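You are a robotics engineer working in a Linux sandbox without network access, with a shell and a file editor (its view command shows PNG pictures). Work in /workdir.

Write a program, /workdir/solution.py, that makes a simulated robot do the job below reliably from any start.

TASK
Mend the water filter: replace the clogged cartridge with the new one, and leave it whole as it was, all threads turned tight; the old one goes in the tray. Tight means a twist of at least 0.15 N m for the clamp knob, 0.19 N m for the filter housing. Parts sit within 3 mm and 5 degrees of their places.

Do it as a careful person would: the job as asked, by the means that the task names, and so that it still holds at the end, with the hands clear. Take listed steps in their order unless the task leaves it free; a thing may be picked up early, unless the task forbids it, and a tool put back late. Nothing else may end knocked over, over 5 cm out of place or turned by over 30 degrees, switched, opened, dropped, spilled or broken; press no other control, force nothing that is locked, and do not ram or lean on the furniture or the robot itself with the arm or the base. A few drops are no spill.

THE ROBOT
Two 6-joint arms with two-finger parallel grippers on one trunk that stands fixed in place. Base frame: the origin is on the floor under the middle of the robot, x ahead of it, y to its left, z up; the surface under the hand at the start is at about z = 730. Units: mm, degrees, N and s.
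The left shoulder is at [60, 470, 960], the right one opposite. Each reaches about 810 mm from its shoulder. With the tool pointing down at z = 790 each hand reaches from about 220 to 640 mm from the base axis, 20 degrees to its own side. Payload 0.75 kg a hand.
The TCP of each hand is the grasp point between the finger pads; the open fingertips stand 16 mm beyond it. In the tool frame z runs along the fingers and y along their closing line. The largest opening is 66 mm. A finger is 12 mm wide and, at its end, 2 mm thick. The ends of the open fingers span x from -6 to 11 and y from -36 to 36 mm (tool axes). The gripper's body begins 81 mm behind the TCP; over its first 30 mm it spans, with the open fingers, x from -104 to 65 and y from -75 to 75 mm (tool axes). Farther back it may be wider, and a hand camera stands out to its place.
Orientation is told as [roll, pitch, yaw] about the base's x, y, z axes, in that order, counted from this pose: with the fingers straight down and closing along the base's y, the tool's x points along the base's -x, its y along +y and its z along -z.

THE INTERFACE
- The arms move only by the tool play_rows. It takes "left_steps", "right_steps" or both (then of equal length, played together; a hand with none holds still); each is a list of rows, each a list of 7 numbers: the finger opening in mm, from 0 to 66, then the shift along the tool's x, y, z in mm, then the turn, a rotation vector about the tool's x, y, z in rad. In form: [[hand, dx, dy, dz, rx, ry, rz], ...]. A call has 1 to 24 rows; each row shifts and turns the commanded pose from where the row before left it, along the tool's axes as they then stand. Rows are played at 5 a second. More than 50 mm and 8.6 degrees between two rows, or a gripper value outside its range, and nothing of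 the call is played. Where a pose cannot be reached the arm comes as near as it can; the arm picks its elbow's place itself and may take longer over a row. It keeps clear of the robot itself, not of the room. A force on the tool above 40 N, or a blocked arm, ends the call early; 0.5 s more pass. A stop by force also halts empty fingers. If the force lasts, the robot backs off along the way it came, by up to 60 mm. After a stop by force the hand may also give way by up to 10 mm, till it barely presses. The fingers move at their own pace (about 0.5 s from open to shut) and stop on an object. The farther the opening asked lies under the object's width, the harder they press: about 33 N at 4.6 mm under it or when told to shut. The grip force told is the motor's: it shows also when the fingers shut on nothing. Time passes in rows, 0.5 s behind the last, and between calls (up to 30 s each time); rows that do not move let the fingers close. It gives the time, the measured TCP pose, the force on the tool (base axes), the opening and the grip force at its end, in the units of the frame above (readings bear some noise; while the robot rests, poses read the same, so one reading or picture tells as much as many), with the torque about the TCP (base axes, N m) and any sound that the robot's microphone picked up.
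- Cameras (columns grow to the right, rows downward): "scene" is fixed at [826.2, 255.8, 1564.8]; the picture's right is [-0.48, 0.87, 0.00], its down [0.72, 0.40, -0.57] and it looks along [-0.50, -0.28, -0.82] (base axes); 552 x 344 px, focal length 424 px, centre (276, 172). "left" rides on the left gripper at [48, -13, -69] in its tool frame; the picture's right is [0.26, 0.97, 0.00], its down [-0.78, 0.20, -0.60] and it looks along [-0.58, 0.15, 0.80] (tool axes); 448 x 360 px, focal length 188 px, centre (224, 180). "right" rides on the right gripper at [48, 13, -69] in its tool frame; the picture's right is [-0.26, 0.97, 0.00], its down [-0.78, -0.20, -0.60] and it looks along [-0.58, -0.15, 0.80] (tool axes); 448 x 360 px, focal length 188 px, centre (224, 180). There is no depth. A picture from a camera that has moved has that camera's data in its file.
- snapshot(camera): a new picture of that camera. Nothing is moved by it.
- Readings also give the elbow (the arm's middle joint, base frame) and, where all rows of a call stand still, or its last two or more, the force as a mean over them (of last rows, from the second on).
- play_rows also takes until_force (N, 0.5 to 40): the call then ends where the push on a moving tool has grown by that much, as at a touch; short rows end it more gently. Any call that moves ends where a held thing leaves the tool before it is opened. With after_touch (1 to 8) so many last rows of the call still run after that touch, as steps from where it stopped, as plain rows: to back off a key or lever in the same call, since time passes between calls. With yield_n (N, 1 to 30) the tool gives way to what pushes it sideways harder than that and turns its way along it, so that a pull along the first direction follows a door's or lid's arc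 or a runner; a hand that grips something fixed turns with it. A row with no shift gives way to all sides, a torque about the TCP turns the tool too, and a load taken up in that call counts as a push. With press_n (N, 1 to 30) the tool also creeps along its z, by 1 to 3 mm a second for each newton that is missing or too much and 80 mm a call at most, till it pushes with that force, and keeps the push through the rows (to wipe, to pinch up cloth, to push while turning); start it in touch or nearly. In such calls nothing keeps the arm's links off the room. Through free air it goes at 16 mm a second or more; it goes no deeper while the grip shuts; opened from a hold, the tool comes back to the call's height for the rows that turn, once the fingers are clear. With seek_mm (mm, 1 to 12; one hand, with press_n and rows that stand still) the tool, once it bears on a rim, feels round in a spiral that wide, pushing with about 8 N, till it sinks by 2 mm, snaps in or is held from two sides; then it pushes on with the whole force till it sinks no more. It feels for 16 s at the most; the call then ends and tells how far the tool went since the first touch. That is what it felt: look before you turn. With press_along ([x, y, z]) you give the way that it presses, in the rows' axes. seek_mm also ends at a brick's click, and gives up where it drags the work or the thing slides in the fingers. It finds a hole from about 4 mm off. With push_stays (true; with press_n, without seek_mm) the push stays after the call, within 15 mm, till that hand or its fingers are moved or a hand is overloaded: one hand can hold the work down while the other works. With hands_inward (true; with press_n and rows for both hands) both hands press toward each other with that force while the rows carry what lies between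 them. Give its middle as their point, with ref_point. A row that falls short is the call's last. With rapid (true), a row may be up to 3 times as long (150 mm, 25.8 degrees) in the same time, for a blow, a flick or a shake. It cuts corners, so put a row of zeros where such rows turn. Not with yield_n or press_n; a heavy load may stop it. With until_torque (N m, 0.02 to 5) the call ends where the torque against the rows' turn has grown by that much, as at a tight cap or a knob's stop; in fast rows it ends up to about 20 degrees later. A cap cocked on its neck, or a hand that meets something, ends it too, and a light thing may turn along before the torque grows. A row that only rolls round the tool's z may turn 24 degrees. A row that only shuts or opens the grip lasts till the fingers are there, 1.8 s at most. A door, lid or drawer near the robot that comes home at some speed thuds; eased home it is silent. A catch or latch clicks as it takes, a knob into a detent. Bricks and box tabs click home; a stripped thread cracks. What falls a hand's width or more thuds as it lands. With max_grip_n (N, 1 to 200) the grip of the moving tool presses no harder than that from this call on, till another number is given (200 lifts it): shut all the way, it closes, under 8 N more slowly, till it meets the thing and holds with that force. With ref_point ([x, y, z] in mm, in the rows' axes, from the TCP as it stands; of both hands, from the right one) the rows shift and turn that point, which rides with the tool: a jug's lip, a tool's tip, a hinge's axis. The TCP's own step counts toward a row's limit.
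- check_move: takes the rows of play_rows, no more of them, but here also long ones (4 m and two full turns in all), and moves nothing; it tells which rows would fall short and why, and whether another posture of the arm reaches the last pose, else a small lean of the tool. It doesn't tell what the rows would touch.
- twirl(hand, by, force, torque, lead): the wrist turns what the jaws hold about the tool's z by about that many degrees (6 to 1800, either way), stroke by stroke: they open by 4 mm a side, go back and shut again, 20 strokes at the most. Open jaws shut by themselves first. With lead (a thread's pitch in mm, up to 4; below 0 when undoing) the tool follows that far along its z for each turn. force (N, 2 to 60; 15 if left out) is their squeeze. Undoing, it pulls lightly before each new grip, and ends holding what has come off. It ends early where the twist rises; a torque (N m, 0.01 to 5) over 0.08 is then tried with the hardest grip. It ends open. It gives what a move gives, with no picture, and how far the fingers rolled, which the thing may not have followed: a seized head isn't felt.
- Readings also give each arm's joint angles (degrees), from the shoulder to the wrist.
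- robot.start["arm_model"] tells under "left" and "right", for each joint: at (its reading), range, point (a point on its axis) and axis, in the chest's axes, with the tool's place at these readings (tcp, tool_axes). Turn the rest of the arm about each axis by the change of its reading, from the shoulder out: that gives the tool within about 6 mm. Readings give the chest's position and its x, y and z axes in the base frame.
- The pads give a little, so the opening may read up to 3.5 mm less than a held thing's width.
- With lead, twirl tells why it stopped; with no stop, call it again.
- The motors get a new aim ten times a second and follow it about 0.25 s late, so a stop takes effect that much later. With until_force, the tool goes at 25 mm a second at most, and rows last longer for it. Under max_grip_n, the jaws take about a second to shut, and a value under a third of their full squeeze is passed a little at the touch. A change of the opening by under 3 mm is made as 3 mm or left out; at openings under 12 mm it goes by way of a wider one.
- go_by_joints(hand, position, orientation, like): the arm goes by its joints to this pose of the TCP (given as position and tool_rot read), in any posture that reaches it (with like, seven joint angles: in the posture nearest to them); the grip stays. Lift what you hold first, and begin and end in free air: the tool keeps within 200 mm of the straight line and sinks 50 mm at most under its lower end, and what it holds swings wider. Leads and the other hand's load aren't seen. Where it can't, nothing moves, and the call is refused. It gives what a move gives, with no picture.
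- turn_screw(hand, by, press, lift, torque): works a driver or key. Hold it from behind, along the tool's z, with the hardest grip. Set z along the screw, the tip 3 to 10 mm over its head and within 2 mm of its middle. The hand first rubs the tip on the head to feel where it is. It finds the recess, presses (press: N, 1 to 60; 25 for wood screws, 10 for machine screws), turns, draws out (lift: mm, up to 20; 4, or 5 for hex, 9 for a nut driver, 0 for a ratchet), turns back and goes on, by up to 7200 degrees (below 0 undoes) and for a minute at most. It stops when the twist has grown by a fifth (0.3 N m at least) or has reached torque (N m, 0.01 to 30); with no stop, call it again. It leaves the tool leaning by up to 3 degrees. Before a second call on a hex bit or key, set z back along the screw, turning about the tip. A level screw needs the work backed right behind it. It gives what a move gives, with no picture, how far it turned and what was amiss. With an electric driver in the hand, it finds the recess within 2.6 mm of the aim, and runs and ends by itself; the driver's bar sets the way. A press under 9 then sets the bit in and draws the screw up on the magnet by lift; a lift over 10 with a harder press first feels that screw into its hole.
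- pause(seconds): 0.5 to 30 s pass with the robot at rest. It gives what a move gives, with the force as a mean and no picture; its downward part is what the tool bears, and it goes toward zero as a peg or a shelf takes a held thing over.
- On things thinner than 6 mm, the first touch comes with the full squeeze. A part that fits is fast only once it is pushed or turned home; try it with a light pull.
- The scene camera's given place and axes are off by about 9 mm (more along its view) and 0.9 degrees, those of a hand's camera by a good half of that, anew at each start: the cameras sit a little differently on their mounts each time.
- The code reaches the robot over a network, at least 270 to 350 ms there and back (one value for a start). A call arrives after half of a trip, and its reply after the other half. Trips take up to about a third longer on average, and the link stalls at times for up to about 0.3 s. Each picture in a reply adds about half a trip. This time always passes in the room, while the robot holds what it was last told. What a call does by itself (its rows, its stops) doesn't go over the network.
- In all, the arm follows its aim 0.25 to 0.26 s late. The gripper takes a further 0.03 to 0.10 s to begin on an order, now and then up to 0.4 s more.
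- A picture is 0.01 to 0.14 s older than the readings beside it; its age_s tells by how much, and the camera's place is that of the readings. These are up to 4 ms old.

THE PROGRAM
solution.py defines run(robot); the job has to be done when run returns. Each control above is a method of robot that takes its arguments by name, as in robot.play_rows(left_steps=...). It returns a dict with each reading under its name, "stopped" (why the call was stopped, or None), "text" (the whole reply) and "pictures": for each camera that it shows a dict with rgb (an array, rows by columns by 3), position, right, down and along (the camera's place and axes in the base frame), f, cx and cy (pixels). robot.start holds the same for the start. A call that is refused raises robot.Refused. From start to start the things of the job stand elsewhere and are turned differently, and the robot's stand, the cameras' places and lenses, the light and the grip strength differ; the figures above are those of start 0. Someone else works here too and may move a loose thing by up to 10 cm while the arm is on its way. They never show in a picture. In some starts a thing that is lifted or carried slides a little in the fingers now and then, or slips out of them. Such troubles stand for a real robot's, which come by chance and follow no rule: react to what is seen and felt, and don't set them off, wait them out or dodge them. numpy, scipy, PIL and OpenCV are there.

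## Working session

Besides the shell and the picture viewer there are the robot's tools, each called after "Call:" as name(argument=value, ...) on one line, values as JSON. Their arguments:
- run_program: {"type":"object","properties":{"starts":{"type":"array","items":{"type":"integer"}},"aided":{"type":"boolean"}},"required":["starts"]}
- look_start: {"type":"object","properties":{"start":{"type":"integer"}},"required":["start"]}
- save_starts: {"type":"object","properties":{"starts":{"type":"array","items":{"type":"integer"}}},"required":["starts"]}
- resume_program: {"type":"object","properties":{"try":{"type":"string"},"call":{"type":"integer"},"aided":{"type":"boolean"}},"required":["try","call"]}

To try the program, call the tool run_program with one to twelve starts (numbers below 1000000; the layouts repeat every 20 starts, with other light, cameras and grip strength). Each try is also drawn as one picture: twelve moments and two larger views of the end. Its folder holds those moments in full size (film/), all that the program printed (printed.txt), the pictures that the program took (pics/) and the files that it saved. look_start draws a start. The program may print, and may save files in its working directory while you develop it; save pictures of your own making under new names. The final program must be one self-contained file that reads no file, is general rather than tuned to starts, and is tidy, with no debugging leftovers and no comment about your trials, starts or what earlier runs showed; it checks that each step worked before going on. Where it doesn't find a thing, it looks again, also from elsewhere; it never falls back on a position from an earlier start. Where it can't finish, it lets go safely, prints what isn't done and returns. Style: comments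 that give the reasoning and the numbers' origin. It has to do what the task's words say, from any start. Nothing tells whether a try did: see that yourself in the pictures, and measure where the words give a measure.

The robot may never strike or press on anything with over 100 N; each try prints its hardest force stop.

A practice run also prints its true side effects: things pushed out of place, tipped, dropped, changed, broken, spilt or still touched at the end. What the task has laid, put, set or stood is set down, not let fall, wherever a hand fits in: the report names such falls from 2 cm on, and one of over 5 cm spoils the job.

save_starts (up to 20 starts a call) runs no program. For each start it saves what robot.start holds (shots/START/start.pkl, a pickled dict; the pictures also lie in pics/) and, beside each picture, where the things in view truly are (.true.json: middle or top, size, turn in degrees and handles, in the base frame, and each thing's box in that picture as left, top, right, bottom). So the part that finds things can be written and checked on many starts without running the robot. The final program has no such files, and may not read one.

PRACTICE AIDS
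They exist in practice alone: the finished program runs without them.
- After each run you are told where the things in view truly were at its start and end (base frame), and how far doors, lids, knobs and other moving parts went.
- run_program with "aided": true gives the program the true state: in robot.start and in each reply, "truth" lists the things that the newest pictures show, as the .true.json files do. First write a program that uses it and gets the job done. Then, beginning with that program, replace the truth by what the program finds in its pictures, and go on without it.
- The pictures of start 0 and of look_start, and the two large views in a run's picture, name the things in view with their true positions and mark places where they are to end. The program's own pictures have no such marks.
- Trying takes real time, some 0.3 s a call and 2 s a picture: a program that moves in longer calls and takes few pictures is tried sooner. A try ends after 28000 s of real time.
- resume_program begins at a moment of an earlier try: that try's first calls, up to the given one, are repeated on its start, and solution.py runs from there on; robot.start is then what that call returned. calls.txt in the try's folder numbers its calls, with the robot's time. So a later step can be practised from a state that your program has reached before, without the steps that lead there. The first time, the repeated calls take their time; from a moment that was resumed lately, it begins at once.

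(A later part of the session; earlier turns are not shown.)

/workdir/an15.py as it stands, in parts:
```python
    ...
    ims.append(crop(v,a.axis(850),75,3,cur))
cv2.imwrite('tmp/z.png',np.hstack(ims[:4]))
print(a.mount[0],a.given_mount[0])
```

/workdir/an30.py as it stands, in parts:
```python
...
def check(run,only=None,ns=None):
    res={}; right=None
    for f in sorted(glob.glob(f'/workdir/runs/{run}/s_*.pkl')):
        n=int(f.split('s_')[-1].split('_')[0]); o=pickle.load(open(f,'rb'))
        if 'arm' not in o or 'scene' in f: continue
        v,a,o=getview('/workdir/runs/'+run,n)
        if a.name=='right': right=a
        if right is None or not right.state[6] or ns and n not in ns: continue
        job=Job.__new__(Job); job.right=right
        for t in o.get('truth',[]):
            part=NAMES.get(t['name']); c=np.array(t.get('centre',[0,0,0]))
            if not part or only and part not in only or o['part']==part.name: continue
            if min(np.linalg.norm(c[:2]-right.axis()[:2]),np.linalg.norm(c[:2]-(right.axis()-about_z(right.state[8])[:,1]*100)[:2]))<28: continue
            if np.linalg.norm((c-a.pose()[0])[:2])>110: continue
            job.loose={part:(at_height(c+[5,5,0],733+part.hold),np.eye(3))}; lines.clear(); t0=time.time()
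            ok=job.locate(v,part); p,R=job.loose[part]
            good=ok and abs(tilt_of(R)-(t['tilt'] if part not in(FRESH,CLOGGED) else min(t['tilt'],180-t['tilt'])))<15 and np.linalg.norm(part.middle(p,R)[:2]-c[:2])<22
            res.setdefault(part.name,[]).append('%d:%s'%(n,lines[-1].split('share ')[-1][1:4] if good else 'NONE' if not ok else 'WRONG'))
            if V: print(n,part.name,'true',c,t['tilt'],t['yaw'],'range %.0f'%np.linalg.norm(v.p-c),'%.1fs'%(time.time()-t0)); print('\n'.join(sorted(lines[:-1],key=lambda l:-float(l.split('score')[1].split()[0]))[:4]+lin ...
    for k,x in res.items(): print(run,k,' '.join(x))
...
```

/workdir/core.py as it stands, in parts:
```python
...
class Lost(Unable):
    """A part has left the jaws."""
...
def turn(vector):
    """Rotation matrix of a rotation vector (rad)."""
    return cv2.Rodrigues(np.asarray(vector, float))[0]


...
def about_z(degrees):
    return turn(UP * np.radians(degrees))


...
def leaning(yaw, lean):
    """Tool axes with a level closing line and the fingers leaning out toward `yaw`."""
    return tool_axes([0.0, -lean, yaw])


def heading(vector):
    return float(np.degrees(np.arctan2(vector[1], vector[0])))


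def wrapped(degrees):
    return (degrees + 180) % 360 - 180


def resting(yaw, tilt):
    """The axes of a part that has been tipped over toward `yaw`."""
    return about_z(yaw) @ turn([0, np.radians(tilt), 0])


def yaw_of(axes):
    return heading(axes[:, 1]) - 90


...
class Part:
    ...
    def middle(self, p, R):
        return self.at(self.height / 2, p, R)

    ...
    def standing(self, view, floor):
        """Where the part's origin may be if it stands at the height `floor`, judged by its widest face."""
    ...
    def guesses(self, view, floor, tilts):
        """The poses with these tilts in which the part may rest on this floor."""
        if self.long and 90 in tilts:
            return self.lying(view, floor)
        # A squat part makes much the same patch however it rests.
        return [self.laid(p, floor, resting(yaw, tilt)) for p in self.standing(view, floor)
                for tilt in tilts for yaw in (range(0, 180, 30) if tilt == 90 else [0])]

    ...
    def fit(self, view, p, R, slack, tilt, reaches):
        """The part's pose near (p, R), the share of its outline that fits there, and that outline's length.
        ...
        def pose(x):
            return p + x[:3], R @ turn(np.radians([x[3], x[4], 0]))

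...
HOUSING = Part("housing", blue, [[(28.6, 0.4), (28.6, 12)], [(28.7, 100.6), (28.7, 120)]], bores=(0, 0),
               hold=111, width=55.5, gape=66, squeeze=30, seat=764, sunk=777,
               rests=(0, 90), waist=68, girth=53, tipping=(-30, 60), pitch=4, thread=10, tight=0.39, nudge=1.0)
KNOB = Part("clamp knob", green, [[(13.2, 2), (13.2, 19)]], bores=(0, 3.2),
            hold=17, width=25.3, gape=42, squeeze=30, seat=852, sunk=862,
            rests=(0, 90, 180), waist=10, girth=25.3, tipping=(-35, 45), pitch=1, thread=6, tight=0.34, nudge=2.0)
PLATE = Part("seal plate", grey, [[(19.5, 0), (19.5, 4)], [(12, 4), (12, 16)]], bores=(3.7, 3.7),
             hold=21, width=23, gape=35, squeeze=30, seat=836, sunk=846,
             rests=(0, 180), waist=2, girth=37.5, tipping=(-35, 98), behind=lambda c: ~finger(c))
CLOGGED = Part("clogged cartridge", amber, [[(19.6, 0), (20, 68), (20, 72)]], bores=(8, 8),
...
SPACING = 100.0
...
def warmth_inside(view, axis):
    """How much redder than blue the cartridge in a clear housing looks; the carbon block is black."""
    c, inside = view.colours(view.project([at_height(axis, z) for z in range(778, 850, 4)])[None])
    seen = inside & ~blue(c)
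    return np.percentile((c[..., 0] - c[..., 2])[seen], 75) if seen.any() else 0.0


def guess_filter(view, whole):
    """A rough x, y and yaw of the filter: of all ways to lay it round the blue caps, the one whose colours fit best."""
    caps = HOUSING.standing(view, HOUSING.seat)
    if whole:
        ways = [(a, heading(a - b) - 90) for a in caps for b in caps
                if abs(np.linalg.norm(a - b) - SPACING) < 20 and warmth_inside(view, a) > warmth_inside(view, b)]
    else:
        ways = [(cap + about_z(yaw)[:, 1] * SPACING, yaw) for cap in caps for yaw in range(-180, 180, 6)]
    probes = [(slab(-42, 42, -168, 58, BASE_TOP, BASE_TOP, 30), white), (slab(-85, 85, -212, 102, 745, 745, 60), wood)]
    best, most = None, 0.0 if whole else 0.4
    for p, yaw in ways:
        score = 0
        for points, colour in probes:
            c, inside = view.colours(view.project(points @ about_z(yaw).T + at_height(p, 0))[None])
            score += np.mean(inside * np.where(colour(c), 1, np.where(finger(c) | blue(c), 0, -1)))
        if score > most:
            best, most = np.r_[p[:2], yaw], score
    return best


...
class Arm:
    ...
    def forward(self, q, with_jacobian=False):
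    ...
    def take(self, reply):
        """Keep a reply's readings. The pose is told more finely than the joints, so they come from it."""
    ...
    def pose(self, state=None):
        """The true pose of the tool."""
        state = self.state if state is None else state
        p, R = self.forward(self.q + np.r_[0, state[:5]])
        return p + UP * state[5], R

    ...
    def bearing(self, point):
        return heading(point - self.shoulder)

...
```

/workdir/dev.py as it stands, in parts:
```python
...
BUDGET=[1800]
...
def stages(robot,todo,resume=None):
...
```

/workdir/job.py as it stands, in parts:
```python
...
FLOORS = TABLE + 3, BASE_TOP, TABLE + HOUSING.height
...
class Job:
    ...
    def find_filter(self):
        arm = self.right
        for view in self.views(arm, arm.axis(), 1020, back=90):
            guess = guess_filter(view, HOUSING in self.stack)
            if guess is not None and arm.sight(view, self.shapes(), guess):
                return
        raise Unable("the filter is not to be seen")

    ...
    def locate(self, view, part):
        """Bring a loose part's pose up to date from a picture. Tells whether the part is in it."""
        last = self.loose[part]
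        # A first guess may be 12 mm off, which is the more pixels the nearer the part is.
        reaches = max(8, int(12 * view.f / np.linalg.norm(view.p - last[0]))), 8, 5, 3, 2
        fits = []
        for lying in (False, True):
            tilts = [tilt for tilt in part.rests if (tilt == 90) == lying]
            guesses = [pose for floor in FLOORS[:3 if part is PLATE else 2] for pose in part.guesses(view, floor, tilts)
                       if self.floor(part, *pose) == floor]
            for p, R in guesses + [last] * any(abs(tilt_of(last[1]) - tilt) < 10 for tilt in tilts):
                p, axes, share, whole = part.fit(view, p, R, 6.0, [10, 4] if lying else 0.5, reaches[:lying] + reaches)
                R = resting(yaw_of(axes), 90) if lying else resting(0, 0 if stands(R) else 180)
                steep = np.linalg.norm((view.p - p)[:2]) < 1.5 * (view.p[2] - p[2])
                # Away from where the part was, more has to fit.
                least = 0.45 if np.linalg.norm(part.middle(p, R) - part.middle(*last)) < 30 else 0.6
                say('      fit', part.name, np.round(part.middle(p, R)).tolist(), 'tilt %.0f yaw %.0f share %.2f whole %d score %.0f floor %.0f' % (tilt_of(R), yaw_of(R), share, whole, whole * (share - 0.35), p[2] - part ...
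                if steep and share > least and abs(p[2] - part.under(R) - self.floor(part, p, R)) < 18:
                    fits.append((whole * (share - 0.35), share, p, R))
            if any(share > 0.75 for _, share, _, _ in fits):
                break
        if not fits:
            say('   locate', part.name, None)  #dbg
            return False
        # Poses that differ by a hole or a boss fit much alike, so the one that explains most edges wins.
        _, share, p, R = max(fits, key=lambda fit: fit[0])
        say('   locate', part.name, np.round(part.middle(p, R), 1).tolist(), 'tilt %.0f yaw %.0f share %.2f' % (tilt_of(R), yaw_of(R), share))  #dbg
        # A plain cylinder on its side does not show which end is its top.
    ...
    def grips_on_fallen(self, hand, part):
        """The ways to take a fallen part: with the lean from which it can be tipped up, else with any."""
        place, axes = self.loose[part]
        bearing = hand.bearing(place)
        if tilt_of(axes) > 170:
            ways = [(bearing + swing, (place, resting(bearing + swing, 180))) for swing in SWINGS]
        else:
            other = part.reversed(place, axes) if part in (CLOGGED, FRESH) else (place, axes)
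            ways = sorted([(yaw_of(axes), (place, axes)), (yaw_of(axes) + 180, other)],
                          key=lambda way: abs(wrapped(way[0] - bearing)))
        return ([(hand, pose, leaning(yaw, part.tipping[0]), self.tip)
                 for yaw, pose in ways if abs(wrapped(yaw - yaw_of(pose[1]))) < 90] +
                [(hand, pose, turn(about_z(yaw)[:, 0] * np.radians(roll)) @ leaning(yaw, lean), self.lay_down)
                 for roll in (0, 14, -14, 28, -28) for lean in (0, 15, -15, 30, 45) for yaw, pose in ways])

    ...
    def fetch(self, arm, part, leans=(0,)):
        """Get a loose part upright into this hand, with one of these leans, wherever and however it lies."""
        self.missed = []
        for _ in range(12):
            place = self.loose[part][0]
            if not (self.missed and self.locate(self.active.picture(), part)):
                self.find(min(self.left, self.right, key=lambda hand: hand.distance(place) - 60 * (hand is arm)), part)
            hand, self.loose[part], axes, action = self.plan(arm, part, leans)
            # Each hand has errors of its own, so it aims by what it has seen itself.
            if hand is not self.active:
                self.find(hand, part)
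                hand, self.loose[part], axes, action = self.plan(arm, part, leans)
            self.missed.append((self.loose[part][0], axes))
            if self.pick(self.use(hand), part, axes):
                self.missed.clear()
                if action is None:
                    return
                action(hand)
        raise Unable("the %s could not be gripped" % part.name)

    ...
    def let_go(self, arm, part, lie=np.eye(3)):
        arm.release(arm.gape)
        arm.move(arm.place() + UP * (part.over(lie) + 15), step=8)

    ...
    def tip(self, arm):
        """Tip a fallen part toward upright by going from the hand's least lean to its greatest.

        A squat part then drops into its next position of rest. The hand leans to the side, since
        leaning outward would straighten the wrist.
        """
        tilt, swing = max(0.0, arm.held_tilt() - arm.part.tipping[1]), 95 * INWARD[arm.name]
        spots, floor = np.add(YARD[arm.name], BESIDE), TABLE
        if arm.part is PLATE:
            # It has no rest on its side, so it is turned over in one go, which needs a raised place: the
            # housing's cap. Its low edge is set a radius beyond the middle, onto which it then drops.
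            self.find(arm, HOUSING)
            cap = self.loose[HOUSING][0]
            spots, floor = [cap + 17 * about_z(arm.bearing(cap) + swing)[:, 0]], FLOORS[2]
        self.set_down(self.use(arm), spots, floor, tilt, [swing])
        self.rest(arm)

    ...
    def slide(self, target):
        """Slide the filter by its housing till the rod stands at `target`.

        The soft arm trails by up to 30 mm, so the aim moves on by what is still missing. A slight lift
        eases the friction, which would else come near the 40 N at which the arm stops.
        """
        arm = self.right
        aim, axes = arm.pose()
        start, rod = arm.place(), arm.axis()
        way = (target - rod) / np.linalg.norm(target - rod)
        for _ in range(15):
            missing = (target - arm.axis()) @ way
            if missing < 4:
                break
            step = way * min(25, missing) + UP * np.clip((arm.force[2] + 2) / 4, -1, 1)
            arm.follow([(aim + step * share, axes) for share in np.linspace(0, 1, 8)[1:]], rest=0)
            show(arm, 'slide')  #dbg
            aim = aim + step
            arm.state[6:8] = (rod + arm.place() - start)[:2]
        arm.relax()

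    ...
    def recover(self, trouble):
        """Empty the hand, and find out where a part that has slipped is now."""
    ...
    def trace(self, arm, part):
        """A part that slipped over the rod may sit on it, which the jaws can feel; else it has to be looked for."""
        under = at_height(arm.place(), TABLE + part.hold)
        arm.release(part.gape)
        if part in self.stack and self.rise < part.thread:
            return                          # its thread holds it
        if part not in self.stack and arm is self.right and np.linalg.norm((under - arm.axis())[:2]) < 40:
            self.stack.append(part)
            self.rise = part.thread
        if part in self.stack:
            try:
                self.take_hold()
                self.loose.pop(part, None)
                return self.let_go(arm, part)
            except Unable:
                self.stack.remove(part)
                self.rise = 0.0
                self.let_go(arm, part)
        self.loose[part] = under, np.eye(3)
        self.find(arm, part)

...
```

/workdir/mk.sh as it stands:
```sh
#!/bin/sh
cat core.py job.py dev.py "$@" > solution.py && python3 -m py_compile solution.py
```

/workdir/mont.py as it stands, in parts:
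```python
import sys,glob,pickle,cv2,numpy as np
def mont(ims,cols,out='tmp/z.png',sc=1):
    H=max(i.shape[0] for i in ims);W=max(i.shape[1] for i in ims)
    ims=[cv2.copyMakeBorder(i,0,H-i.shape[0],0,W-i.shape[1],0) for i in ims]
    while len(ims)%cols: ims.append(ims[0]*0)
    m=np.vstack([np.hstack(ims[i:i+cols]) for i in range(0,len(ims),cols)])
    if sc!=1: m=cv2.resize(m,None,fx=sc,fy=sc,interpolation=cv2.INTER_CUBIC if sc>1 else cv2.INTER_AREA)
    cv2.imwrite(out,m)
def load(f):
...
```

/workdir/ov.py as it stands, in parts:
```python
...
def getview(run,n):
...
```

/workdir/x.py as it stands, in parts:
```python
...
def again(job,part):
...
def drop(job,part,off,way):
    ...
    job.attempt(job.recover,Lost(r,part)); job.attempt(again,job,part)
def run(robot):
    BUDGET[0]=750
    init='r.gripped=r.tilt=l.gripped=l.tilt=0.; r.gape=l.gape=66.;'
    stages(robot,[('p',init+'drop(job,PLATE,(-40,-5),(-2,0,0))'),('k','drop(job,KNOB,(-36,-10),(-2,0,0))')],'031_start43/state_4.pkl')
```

```bash
cd /workdir; grep "STATE\|plan\|set down\|locate\|TRUE\|MISHAP\|hold\|blocked" runs/037_start43/out.txt | sed 's/, /,/g; s/^ *//' | cut -c1-110 | head -32; ls runs/037_start43 | grep s_ | head -20 | tr '\n' ' '; python3 - <<'E'
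from ov import *
ims=[]
fs=sorted(glob.glob('runs/037_start43/s_*_right.pkl'))[5:11]
for f in fs:
    n=int(f.split('s_')[-1].split('_')[0]); v,a,o=getview('runs/037_start43',n)
    im=np.clip(v.rgb[:,:,::-1],0,255).astype(np.uint8).copy(); cv2.putText(im,str(n),(5,20),0,.6,(0,255,255),2); ims.append(im)
cv2.imwrite('tmp/z.png',np.vstack([np.hstack(ims[:3]),np.hstack(ims[3:])]))
E
```

```text
locate seal plate [321.8,-93.3,737.8] tilt 0 yaw 0 share 0.79
plan seal plate ('right',0,'room 8.0',None)
locate seal plate [322.2,-94.8,737.0] tilt 0 yaw 0 share 0.84
locate seal plate [322.2,-95.1,737.4] tilt 0 yaw 0 share 0.77
creep blocked at 752.5 [[0.9,-0.1,0.3,2.4],[-0.1,-0.3,0.4,3.0],[1.3,0.2,-0.5,1.1],[0.7,0.3,1.0,2.7],[0.5,-0.4,
hold seal plate 0.0 share 0.47 [0.58,-0.31,2.38] tilt [-0.4  0.3  0. ]
TRUE seal plate [398.0,-217.0,744.0] 123 call 300
locate seal plate None
locate seal plate [400.7,-215.5,738.5] tilt 180 yaw 0 share 0.80
locate seal plate [399.7,-215.1,736.7] tilt 180 yaw 0 share 0.67
plan seal plate ('right',217,'room 6.3','lay_down')
locate seal plate None
locate seal plate None
locate seal plate [399.5,-215.2,737.4] tilt 180 yaw 0 share 0.71
plan seal plate ('right',170,'room 4.7','lay_down')
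locate seal plate None
locate seal plate None
locate seal plate [399.6,-214.9,735.8] tilt 180 yaw 0 share 0.67
plan seal plate ('right',80,'room 4.3','lay_down')
locate seal plate None
locate seal plate None
locate seal plate [399.9,-214.5,735.1] tilt 180 yaw 0 share 0.71
plan seal plate ('right',35,'room 3.7','lay_down')
locate seal plate None
locate seal plate None
locate seal plate [400.2,-214.4,734.2] tilt 180 yaw 0 share 0.71
plan seal plate ('right',46,'room 3.0','lay_down')
locate seal plate None
locate seal plate None
locate seal plate [400.6,-214.5,733.8] tilt 180 yaw 0 share 0.71
plan seal plate ('right',8,'room 1.8','tip')
locate seal plate None
s_277_right.pkl s_281_right.pkl s_283_right.pkl s_292_right.pkl s_300_right.pkl s_305_right.pkl s_307_right.pkl s_309_right.pkl s_313_right.pkl s_314_right.pkl s_317_right.pkl s_322_right.pkl s_323_right.pkl s_327_right.pkl s_332_right.pkl s_333_right.pkl s_337_right.pkl s_342_right.pkl s_343_right.pkl s_347_right.pkl 
```

View /workdir/tmp/z.png

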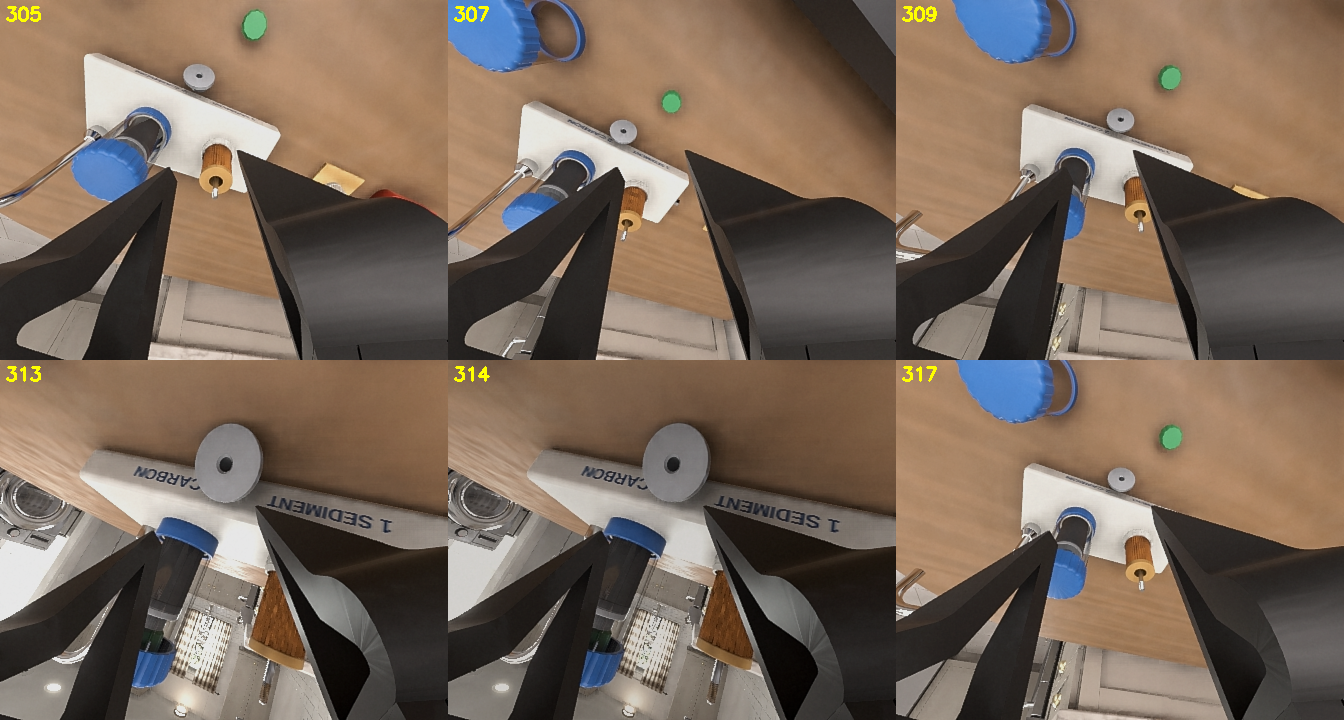

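```bash
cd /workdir
python3 - <<'E'
def rep(a,b,n=1):
    global s
    assert s.count(a)==n,(a,s.count(a))
    s=s.replace(a,b)
s=open('core.py').read()
rep("rests=(0, 180), waist=2, girth=37.5, tipping=(-35, 98)","rests=(0, 123, 180), waist=2, girth=37.5, tipping=(-35, 45)")
rep("for yaw in (range(0, 180, 30) if tilt == 90 else [0])]","for yaw in (range(0, 360, 30) if tilt % 180 else [0])]")
open('core.py','w').write(s)
s=open('job.py').read()
rep("if (tilt == 90) == lying]","if (0 < tilt < 180) == lying]")
rep("resting(yaw_of(axes), 90) if lying","resting(yaw_of(axes), tilts[0]) if lying")
rep('''                steep = np.linalg.norm((view.p - p)[:2]) < 1.5 * (view.p[2] - p[2])
                # Away from where the part was, more has to fit.
                least = 0.45 if np.linalg.norm(part.middle(p, R) - part.middle(*last)) < 30 else 0.6
''','''                near = np.linalg.norm(part.middle(p, R) - part.middle(*last)) < 30
                # Away from where the part was, more has to fit, and a flat view is not trusted.
                sure = share > 0.6 and np.linalg.norm((view.p - p)[:2]) < 1.5 * (view.p[2] - p[2])
''')
rep("if steep and share > least and abs(","if (sure or near and share > 0.45) and abs(")
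rep("if any(share > 0.75 for","if any(share > 0.85 for")
rep("turn(about_z(yaw)[:, 0] * np.radians(roll)) @ leaning(yaw, lean), self.lay_down)","turn(pose[1][:, 2] * np.radians(roll)) @ leaning(yaw, lean), self.lay_down)")
rep('''        if arm.part is PLATE:
            # It has no rest on its side, so it is turned over in one go, which needs a raised place: the
            # housing's cap. Its low edge is set a radius beyond the middle, onto which it then drops.
''','''        if arm.part is PLATE and tilt > 60:
            # From its edge it would fall back. To lean further the hand needs a raised place: the housing's
            # cap. The plate's low edge is set a radius beyond the middle of that, onto which it then drops.
''')
rep("spots, floor = [cap + 17 * about_z(arm.bearing(cap) + swing)[:, 0]], FLOORS[2]","spots, floor, tilt = [cap + 17 * about_z(arm.bearing(cap) + swing)[:, 0]], FLOORS[2], 47.0")
open('job.py','w').write(s)
E
sed -i "s/job.loose={part:(at_height(c+\[5,5,0\],733+part.hold),np.eye(3))}/job.loose={HOUSING:(np.zeros(3),np.eye(3)),part:(at_height(c+[5,5,0],733+part.hold),np.eye(3))}/" an30.py
python3 an30.py 037_start43:PLATE:305,307,309,313,322,332,342 v | cut -c1-110; python3 an30.py 034_start43:KNOB,PLATE 033_start43:KNOB,PLATE 031_start21 031_start60 036_start43:PLATE | sed 's/ [0-9]*:NONE//g'
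```

```text
305 seal plate true [ 398. -217.  744.] 123 127.0 range 278 0.6s
      fit seal plate [403.0, -214.0, 745.0] tilt 123 yaw 8 share 0.89 whole 44 score 24 floor -2
      fit seal plate [403.0, -215.0, 746.0] tilt 123 yaw 22 share 0.86 whole 44 score 23 floor -1
   locate seal plate [403.0, -214.0, 745.2] tilt 123 yaw 8 share 0.89
307 seal plate true [ 398. -217.  744.] 123 127.0 range 304 0.7s
      fit seal plate [403.0, -214.0, 745.0] tilt 123 yaw 5 share 1.00 whole 40 score 26 floor -2
      fit seal plate [403.0, -214.0, 746.0] tilt 123 yaw 23 share 0.97 whole 40 score 25 floor -1
      fit seal plate [401.0, -216.0, 739.0] tilt 180 yaw 0 share 0.80 whole 40 score 18 floor -2
      fit seal plate [405.0, -216.0, 743.0] tilt 0 yaw 0 share 0.52 whole 61 score 11 floor 2
   locate seal plate [403.5, -214.4, 745.4] tilt 123 yaw 5 share 1.00
309 seal plate true [ 398. -217.  744.] 123 127.0 range 287 0.6s
      fit seal plate [404.0, -214.0, 746.0] tilt 123 yaw 7 share 0.97 whole 40 score 25 floor -1
      fit seal plate [404.0, -214.0, 746.0] tilt 123 yaw 24 share 0.95 whole 40 score 24 floor -2
      fit seal plate [401.0, -215.0, 738.0] tilt 180 yaw 0 share 0.48 whole 42 score 5 floor -3
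      fit seal plate [404.0, -217.0, 747.0] tilt 123 yaw -22 share 0.47 whole 40 score 5 floor -1
   locate seal plate [403.7, -214.0, 746.1] tilt 123 yaw 7 share 0.97
313 seal plate true [ 398. -217.  744.] 123 127.0 range 112 0.8s
      fit seal plate [399.0, -220.0, 746.0] tilt 123 yaw -62 share 0.82 whole 107 score 51 floor -2
      fit seal plate [400.0, -216.0, 745.0] tilt 123 yaw 23 share 0.79 whole 107 score 47 floor -3
      fit seal plate [401.0, -215.0, 744.0] tilt 123 yaw 10 share 0.75 whole 109 score 44 floor -3
      fit seal plate [400.0, -221.0, 744.0] tilt 123 yaw -42 share 0.45 whole 110 score 12 floor -4
   locate seal plate [398.8, -220.2, 745.5] tilt 123 yaw -62 share 0.82
322 seal plate true [ 398. -217.  744.] 123 127.0 range 137 0.8s
   locate seal plate None
332 seal plate true [ 398. -217.  744.] 123 127.0 range 134 0.9s
      fit seal plate [399.0, -216.0, 743.0] tilt 123 yaw 19 share 0.48 whole 101 score 13 floor -4
      fit seal plate [399.0, -215.0, 743.0] tilt 123 yaw 11 share 0.46 whole 101 score 11 floor -5
   locate seal plate [399.3, -215.6, 743.0] tilt 123 yaw 19 share 0.48
342 seal plate true [ 398. -217.  744.] 123 127.0 range 133 1.0s
   locate seal plate None
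037_start43 seal plate 305:.89 307:.00 309:.97 313:.82 322:NONE 332:.48 342:NONE
034_start43 clamp knob 491:.73 493:.00 496:.77 499:.81 501:.77 505:.91 509:.80 512:.00 517:.73
034_start43 seal plate 493:.00 512:.00 514:.00 517:.00 520:.89 522:.84 526:.99 530:.67
033_start43 clamp knob 348:.92 352:.00 354:.90 374:.00 376:.00 380:.91 382:.89 404:.79 406:.00 430:.00 432:.00 457:.98
033_start43 seal plate 406:.73 410:.85 412:.78 430:.82 432:.81 436:.82 438:.78 457:.00
031_start21 clamp knob 318:.85 593:.93 597:.72 599:.59 638:.96 642:.00 644:.92
031_start21 seal plate 503:.90 593:.79 597:.90 599:.75
031_start21 clogged cartridge 409:.75 412:.73 414:.65 455:.92
031_start21 new cartridge 457:.89 460:.84 462:.80 503:.00 507:.98 509:.99
031_start21 housing 747:.66 751:.73 753:.70
031_start60 clamp knob 236:.81 493:.93 497:.66 499:.45 605:.96 609:.98 611:.92
031_start60 seal plate 335:.76 337:.69 422:.86 493:.74 497:.88 499:.79
031_start60 clogged cartridge 327:.82 330:.72 332:.78 335:.82 337:.76 376:.92
031_start60 new cartridge 359:.76 378:.87 381:.86 383:.87 422:.98 426:.00 428:.99
031_start60 housing 745:.66 749:.71 751:.67
036_start43 seal plate 883:.00 888:.00 890:.94
```

```bash
cd /workdir; python3 - <<'E'
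def rep(a,b,n=1):
    global s
    assert s.count(a)==n,(a,s.count(a))
    s=s.replace(a,b)
s=open('job.py').read()
rep('''                    fits.append((whole * (share - 0.35), share, p, R))
''','''                    # A tilted disc looks alike tilted two ways; the way it lay before is the likelier.
                    same = lying and R[:, 2] @ last[1][:, 2] > 0.9
                    fits.append((whole * (share - 0.35) * (1.25 if same else 1), share, p, R))
''')
open('job.py','w').write(s)
s=open('x.py').read()
a=s.index('def run(')
s=s[:a]+'''def run(robot):
    BUDGET[0]=500
    init='r.gripped=r.tilt=l.gripped=l.tilt=0.; r.gape=l.gape=66.; log.n=299; r.take(log.start); r.command=r.forward(r.q); r.tracked=False; r.opening=35.; job.recover(Lost(r,PLATE)); again(job,PLATE)'
    stages(robot,[('p',init),('k','drop(job,KNOB,(-36,-10),(-2,0,0))')],'031_start43/state_4.pkl')
'''
open('x.py','w').write(s)
E
sed -n '23,27p' runs/037_start43/calls.log | cut -c1-100; ./mk.sh x.py
```

```text
297 play_ r t=496 p=[438.6,-162.2,911.2] r=[0.5,0.6,41.1] F=[-6.8,-5.8,-0.9] T=[0.06,-0.03,-0.01] w=
298 play_ r t=498 p=[430.7,-163.4,901.2] r=[0.4,1.9,40.5] F=[5.4,5.0,0.0] T=[-0.07,0.16,0.0] w=34.9 
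299 pause r t=499 p=[430.4,-163.4,901.0] r=[0.4,1.9,40.5] F=[5.8,4.5,-0.2] T=[-0.07,0.2,-0.01] w=34.
300 snap right
301 play_ r t=501 p=[430.2,-163.4,901.1] r=[0.4,1.8,40.5] F=[5.9,4.7,0.4] T=[-0.07,0.17,0.01] w=34.9
```

Call:
resume_program(try="037_start43", call=299, aided=true)

```text
start 43: the program ran to its end; ended at 1366 s after 500 calls; force stops 0; side effects: none; picture: runs/038_start43/film.png
truly, at the start (base frame, mm): water filter base middle [485.0, -183.0, 828.0], turned -90.0 degrees; new cartridge middle [475.0, 70.0, 774.0], turned -90.0 degrees; seal plate middle [485.0, -106.0, 844.0], turned -90.0 degrees; carbon block middle [485.0, -206.0, 800.0], turned -90.0 degrees; seal plate middle [485.0, -206.0, 844.0], turned -90.0 degrees; filter housing middle [485.0, -106.0, 824.0], turned -90.0 degrees; filter housing middle [485.0, -206.0, 824.0], turned -90.0 degrees; clogged cartridge middle [485.0, -106.0, 800.0], turned -90.0 degrees; filter scrap top [500.0, 220.0, 734.0], turned -90.0 degrees; cartridge board middle [475.0, 70.0, 734.0], turned -90.0 degrees; tray middle [500.0, 220.0, 746.0], turned -90.0 degrees
truly, at the end (base frame, mm): water filter base middle [477.0, -235.0, 828.0], turned -88.0 degrees; new cartridge middle [475.0, 70.0, 774.0], turned -90.0 degrees; seal plate middle [318.0, -96.0, 738.0], turned -123.0 degrees; carbon block middle [478.0, -258.0, 800.0], turned -88.0 degrees; seal plate middle [478.0, -258.0, 844.0], turned -88.0 degrees; clamp knob middle [375.0, -497.0, 743.0], turned -179.0 degrees; filter housing middle [326.0, -333.0, 790.0], turned -165.0 degrees; filter housing middle [478.0, -258.0, 824.0], turned -88.0 degrees; clogged cartridge middle [474.0, -158.0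, 800.0], turned -88.0 degrees; filter scrap top [500.0, 220.0, 734.0], turned -90.0 degrees; tray middle [500.0, 220.0, 746.0], turned -90.0 degrees; cartridge board middle [475.0, 70.0, 734.0], turned -90.0 degrees
Mishap: the clamp knob could not be gripped
_rows(**{self.name + "_steps": batch}, **options))
              ~~~~~~~~~~~~~~~~~~~~^^^^^^^^^^^^^^^^^^^^^^^^^^^^^^^^^^^^^^^^^^^^
  File "solution.py", line 1657, in call
    if s.made>BUDGET[0]: raise RuntimeError('budget')
                         ^^^^^^^^^^^^^^^^^^^^^^^^^^^^
RuntimeError: budget
```

```bash
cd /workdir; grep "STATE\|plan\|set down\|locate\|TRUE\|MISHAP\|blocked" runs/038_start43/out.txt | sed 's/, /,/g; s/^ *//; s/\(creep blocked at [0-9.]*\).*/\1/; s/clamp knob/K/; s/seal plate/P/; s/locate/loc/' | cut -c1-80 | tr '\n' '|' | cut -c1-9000
```

```text
loc P [403.0,-213.9,745.1] tilt 123 yaw 8 share 0.84|loc P [403.7,-214.1,745.8] tilt 123 yaw 7 share 1.00|plan P ('right',9,'room 3.0','lay_down')|loc P [400.1,-217.7,744.7] tilt 123 yaw 21 share 0.90|loc P [400.8,-218.4,744.1] tilt 123 yaw 16 share 0.89|creep blocked at 799.0|loc P [401.0,-218.1,744.2] tilt 123 yaw 13 share 0.88|plan P ('right',42,'room -0.3','lay_down')|loc P [398.8,-216.7,741.9] tilt 123 yaw 15 share 0.57|loc P [399.4,-217.1,742.9] tilt 123 yaw 16 share 0.61|creep blocked at 757.2|set down P [ 380.  -490.   737.3] tilt 123 lean 0 option 0 room 8.0|creep blocked at 732.1|loc P [381.8,-481.4,744.5] tilt 123 yaw -83 share 0.73|plan P ('right',0,'room 8.0','tip')|loc P [379.5,-484.2,742.8] tilt 123 yaw -84 share 0.70|loc P [381.1,-484.4,744.1] tilt 123 yaw -94 share 0.80|set down P [ 380.  -490.   758.7] tilt 43 lean 45 option 0 room 8.0|creep blocked at 755.3|loc P [387.9,-519.1,737.9] tilt 0 yaw 0 share 0.80|plan P ('right',0,'room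 8.0',None)|loc P [385.5,-519.4,738.0] tilt 0 yaw 0 share 0.94|loc P [385.5,-520.2,737.6] tilt 0 yaw 0 share 0.79|creep blocked at 752.3|set down P [320. -95. 751.] tilt 0 lean -0 option 0 room 8.0|creep blocked at 750.9|TRUE P [318.0,-96.0,738.0] 0 call 448|STATE p call 448 t 778.2|loc K [325.7,-175.5,740.0] tilt 0 yaw 0 share 0.96|plan K ('right',0,'room 8.0',None)|loc K [325.6,-177.2,739.5] tilt 0 yaw 0 share 1.00|loc K [325.6,-177.4,739.4] tilt 0 yaw 0 share 0.92|creep blocked at 747.6|TRUE K [399.0,-191.0,743.0] 90 call 475|loc K [405.4,-187.2,746.6] tilt 90 yaw -147 share 0.64|loc K [404.0,-187.7,746.2] tilt 90 yaw -148 share 0.92|plan K ('right',33,'room -4.7','lay_down')|loc K [399.6,-188.4,746.4] tilt 90 yaw -146 share 0.75|loc K [400.9,-188.7,745.0] tilt 90 yaw -146 share 0.71|creep blocked at 767.5|loc K [401.4,-189.0,744.5] tilt 90 yaw -146 share 0.69|plan K ('right',37,'room -3.4','lay_down')|loc K [401.0,-189.0,744.7] tilt 90 yaw -146 share 0.68|loc K [401.6,-189.2,744.2] tilt 90 yaw -149 share 0.64|creep blocked at 766.2|loc K [400.9,-188.7,744.1] tilt 90 yaw -153 share 0.60|plan K ('right',17,'room -1.5','lay_down')|loc K [401.2,-188.9,745.3] tilt 90 yaw -148 share 0.72|loc K [400.0,-189.4,747.0] tilt 90 yaw -150 share 0.71|creep blocked at 772.1|loc K [400.3,-189.2,746.7] tilt 90 yaw -150 share 0.68|plan K ('right',19,'room -2.2','lay_down')|loc K [399.1,-190.8,746.6] tilt 90 yaw -148 share 0.65|loc K [401.9,-190.3,743.8] tilt 90 yaw -149 share 0.65|creep blocked at 771.6|loc K [400.8,-190.9,745.2] tilt 90 yaw -153 share 0.62|plan K ('right',32,'room -2.7','lay_down')|loc K [401.5,-188.5,743.8] tilt 90 yaw -149 share 0.67|loc K [401.5,-188.1,746.6] tilt 90 yaw 31 share 0.56|creep blocked at 768.2|loc K [401.4,-189.2,743.4] tilt 90 yaw -151 share 0.58|plan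 K ('right',12,'room -4.3','lay_down')|loc K [401.3,-188.8,742.3] tilt 90 yaw -149 share 0.67|loc K [400.9,-189.3,742.1] tilt 90 yaw -150 share 0.58|creep blocked at 775.3|loc K [401.1,-189.1,742.7] tilt 90 yaw -151 share 0.60|plan K ('right',16,'room -5.0','lay_down')|loc K [401.4,-188.8,743.3] tilt 90 yaw -148 share 0.78|loc K [401.4,-189.2,743.9] tilt 90 yaw -149 share 0.78|creep blocked at 774.0|loc K [401.6,-188.9,743.9] tilt 90 yaw -149 share 0.89|plan K ('right',36,'room -5.0','lay_down')|loc K [401.5,-188.3,745.7] tilt 90 yaw -148 share 0.72|loc K [402.5,-187.8,747.2] tilt 90 yaw -150 share 0.59|creep blocked at 767.3|loc K [401.2,-188.6,745.7] tilt 90 yaw -150 share 0.57|plan K ('right',13,'room -5.4','lay_down')|loc K [401.0,-188.8,746.6] tilt 90 yaw -147 share 0.85|loc K [401.8,-188.9,746.2] tilt 90 yaw -145 share 0.77|creep blocked at 774.7|loc K [401.1,-189.0,746.2] tilt 90 yaw -147 share 0.74|plan K ('right',33,'room -8.1','lay_down')|loc K [400.0,-188.3,745.9] tilt 90 yaw -147 share 0.79|loc K [399.7,-188.3,747.0] tilt 90 yaw -151 share 0.71|creep blocked at 757.1|set down K [ 380.  -490.   743.2] tilt 90 lean 15 option 0 room 8.0|creep blocked at 744.0|loc K [382.9,-482.8,744.2] tilt 90 yaw -86 share 0.96|plan K ('right',0,'room 8.0','tip')|loc K [324.5,-412.2,747.4] tilt 90 yaw 15 share 0.84|loc K [326.8,-411.9,747.7] tilt 90 yaw -160 share 0.76|plan K ('right',23,'room 8.0','lay_down')|loc K [324.1,-409.7,744.6] tilt 90 yaw -164 share 0.95|loc K [324.3,-409.8,743.9] tilt 90 yaw -163 share 0.84|creep blocked at 753.8|set down K [ 380.  -490.   743.2] tilt 90 lean 15 option 0 room 8.0|creep blocked at 742.7|MISHAP the K could not be gripped 700|loc K [386.1,-483.2,746.9] tilt 90 yaw -87 share 1.00|plan K ('right',0,'room 8.0','tip')|loc K [385.1,-485.6,746.8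] tilt 90 yaw -84 share 0.93|loc K [384.8,-485.8,746.1] tilt 90 yaw -83 share 0.85|set down K [ 380.  -490.   747.1] tilt 10 lean 45 option 0 room 8.0|creep blocked at 749.5|loc K [385.0,-491.2,742.8] tilt 180 yaw 0 share 0.73|plan K ('right',0,'room 8.0','tip')|loc K [383.2,-491.5,742.4] tilt 180 yaw 0 share 0.95|loc K [382.8,-491.4,741.8] tilt 180 yaw 0 share 0.91|set down K [ 380.  -490.   743.3] tilt 101 lean 45 option 0 room 8.0|creep blocked at 744.4|loc K [380.4,-498.7,746.6] tilt 90 yaw 89 share 1.00|plan K ('right',1,'room 8.0','lay_down')|loc K [380.2,-497.8,747.9] tilt 90 yaw -268 share 0.82|loc K [379.9,-497.3,747.6] tilt 90 yaw -266 share 0.84|
```

```bash
cd /workdir; python3 - <<'E'
def rep(a,b,n=1):
    global s
    assert s.count(a)==n,(a,s.count(a))
    s=s.replace(a,b)
s=open('core.py').read()
rep('''def guess_filter(view, whole):
    """A rough x, y and yaw of the filter: of all ways to lay it round the blue caps, the one whose colours fit best."""
    caps = HOUSING.standing(view, HOUSING.seat)
    if whole:
        ways = [(a, heading(a - b) - 90) for a in caps for b in caps
                if abs(np.linalg.norm(a - b) - SPACING) < 20 and warmth_inside(view, a) > warmth_inside(view, b)]
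    else:
        ways = [(cap + about_z(yaw)[:, 1] * SPACING, yaw) for cap in caps for yaw in range(-180, 180, 6)]
''','''def guess_filter(view, whole, last_yaw=None):
    """A rough x, y and yaw of the filter: the way to lay it round the blue caps whose colours fit best.

    Its two ends are much alike. At first the clogged cartridge tells them apart, and later the last yaw.
    """
    caps = HOUSING.standing(view, HOUSING.seat)
    if whole:
        ways = [(a, heading(a - b) - 90) for a in caps for b in caps if abs(np.linalg.norm(a - b) - SPACING) < 20
                and (last_yaw is not None or warmth_inside(view, a) > warmth_inside(view, b))]
    else:
        ways = [(cap + about_z(yaw)[:, 1] * SPACING, yaw) for cap in caps for yaw in range(-180, 180, 6)]
    ways = [(p, yaw) for p, yaw in ways if last_yaw is None or abs(wrapped(yaw - last_yaw)) < 80]
''')
open('core.py','w').write(s)
s=open('job.py').read()
rep("guess_filter(view, HOUSING in self.stack)","guess_filter(view, HOUSING in self.stack, arm.state[8])")
rep('''            return                          # its thread holds it
''','''            # Its thread holds it, but the hand may have gone on without the filter.
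            self.let_go(arm, part)
            return self.find_filter()
''')
rep("for _ in range(12):\n            place = self.loose","for _ in range(15):\n            place = self.loose")
open('job.py','w').write(s)
E
grep -n "STATE\|rise new\|foot at" runs/031_start21/out.txt | sed -n '7,16p' | cut -c1-100
```

```text
197:STATE 6 call 455 t 718.3
239:   foot at 773.1 off [  3.5   1.2 825.1] (0, 0)
240:567 rise new cartridge None share 0.21
246:587 rise new cartridge 0.43976512890094455 share 0.46
248:STATE 7 call 589 t 906.3
271:   foot at 838.0 off [  0.6   0.5 859. ] (0, 0)
273:STATE 8 call 634 t 973.5
297:   foot at 857.7 off [  0.5  -0.2 874.7] (0, 0)
338:STATE 9 call 743 t 1177.5
360:   foot at 774.3 off [  0.1  -0.  885.3] (0, 0)
```

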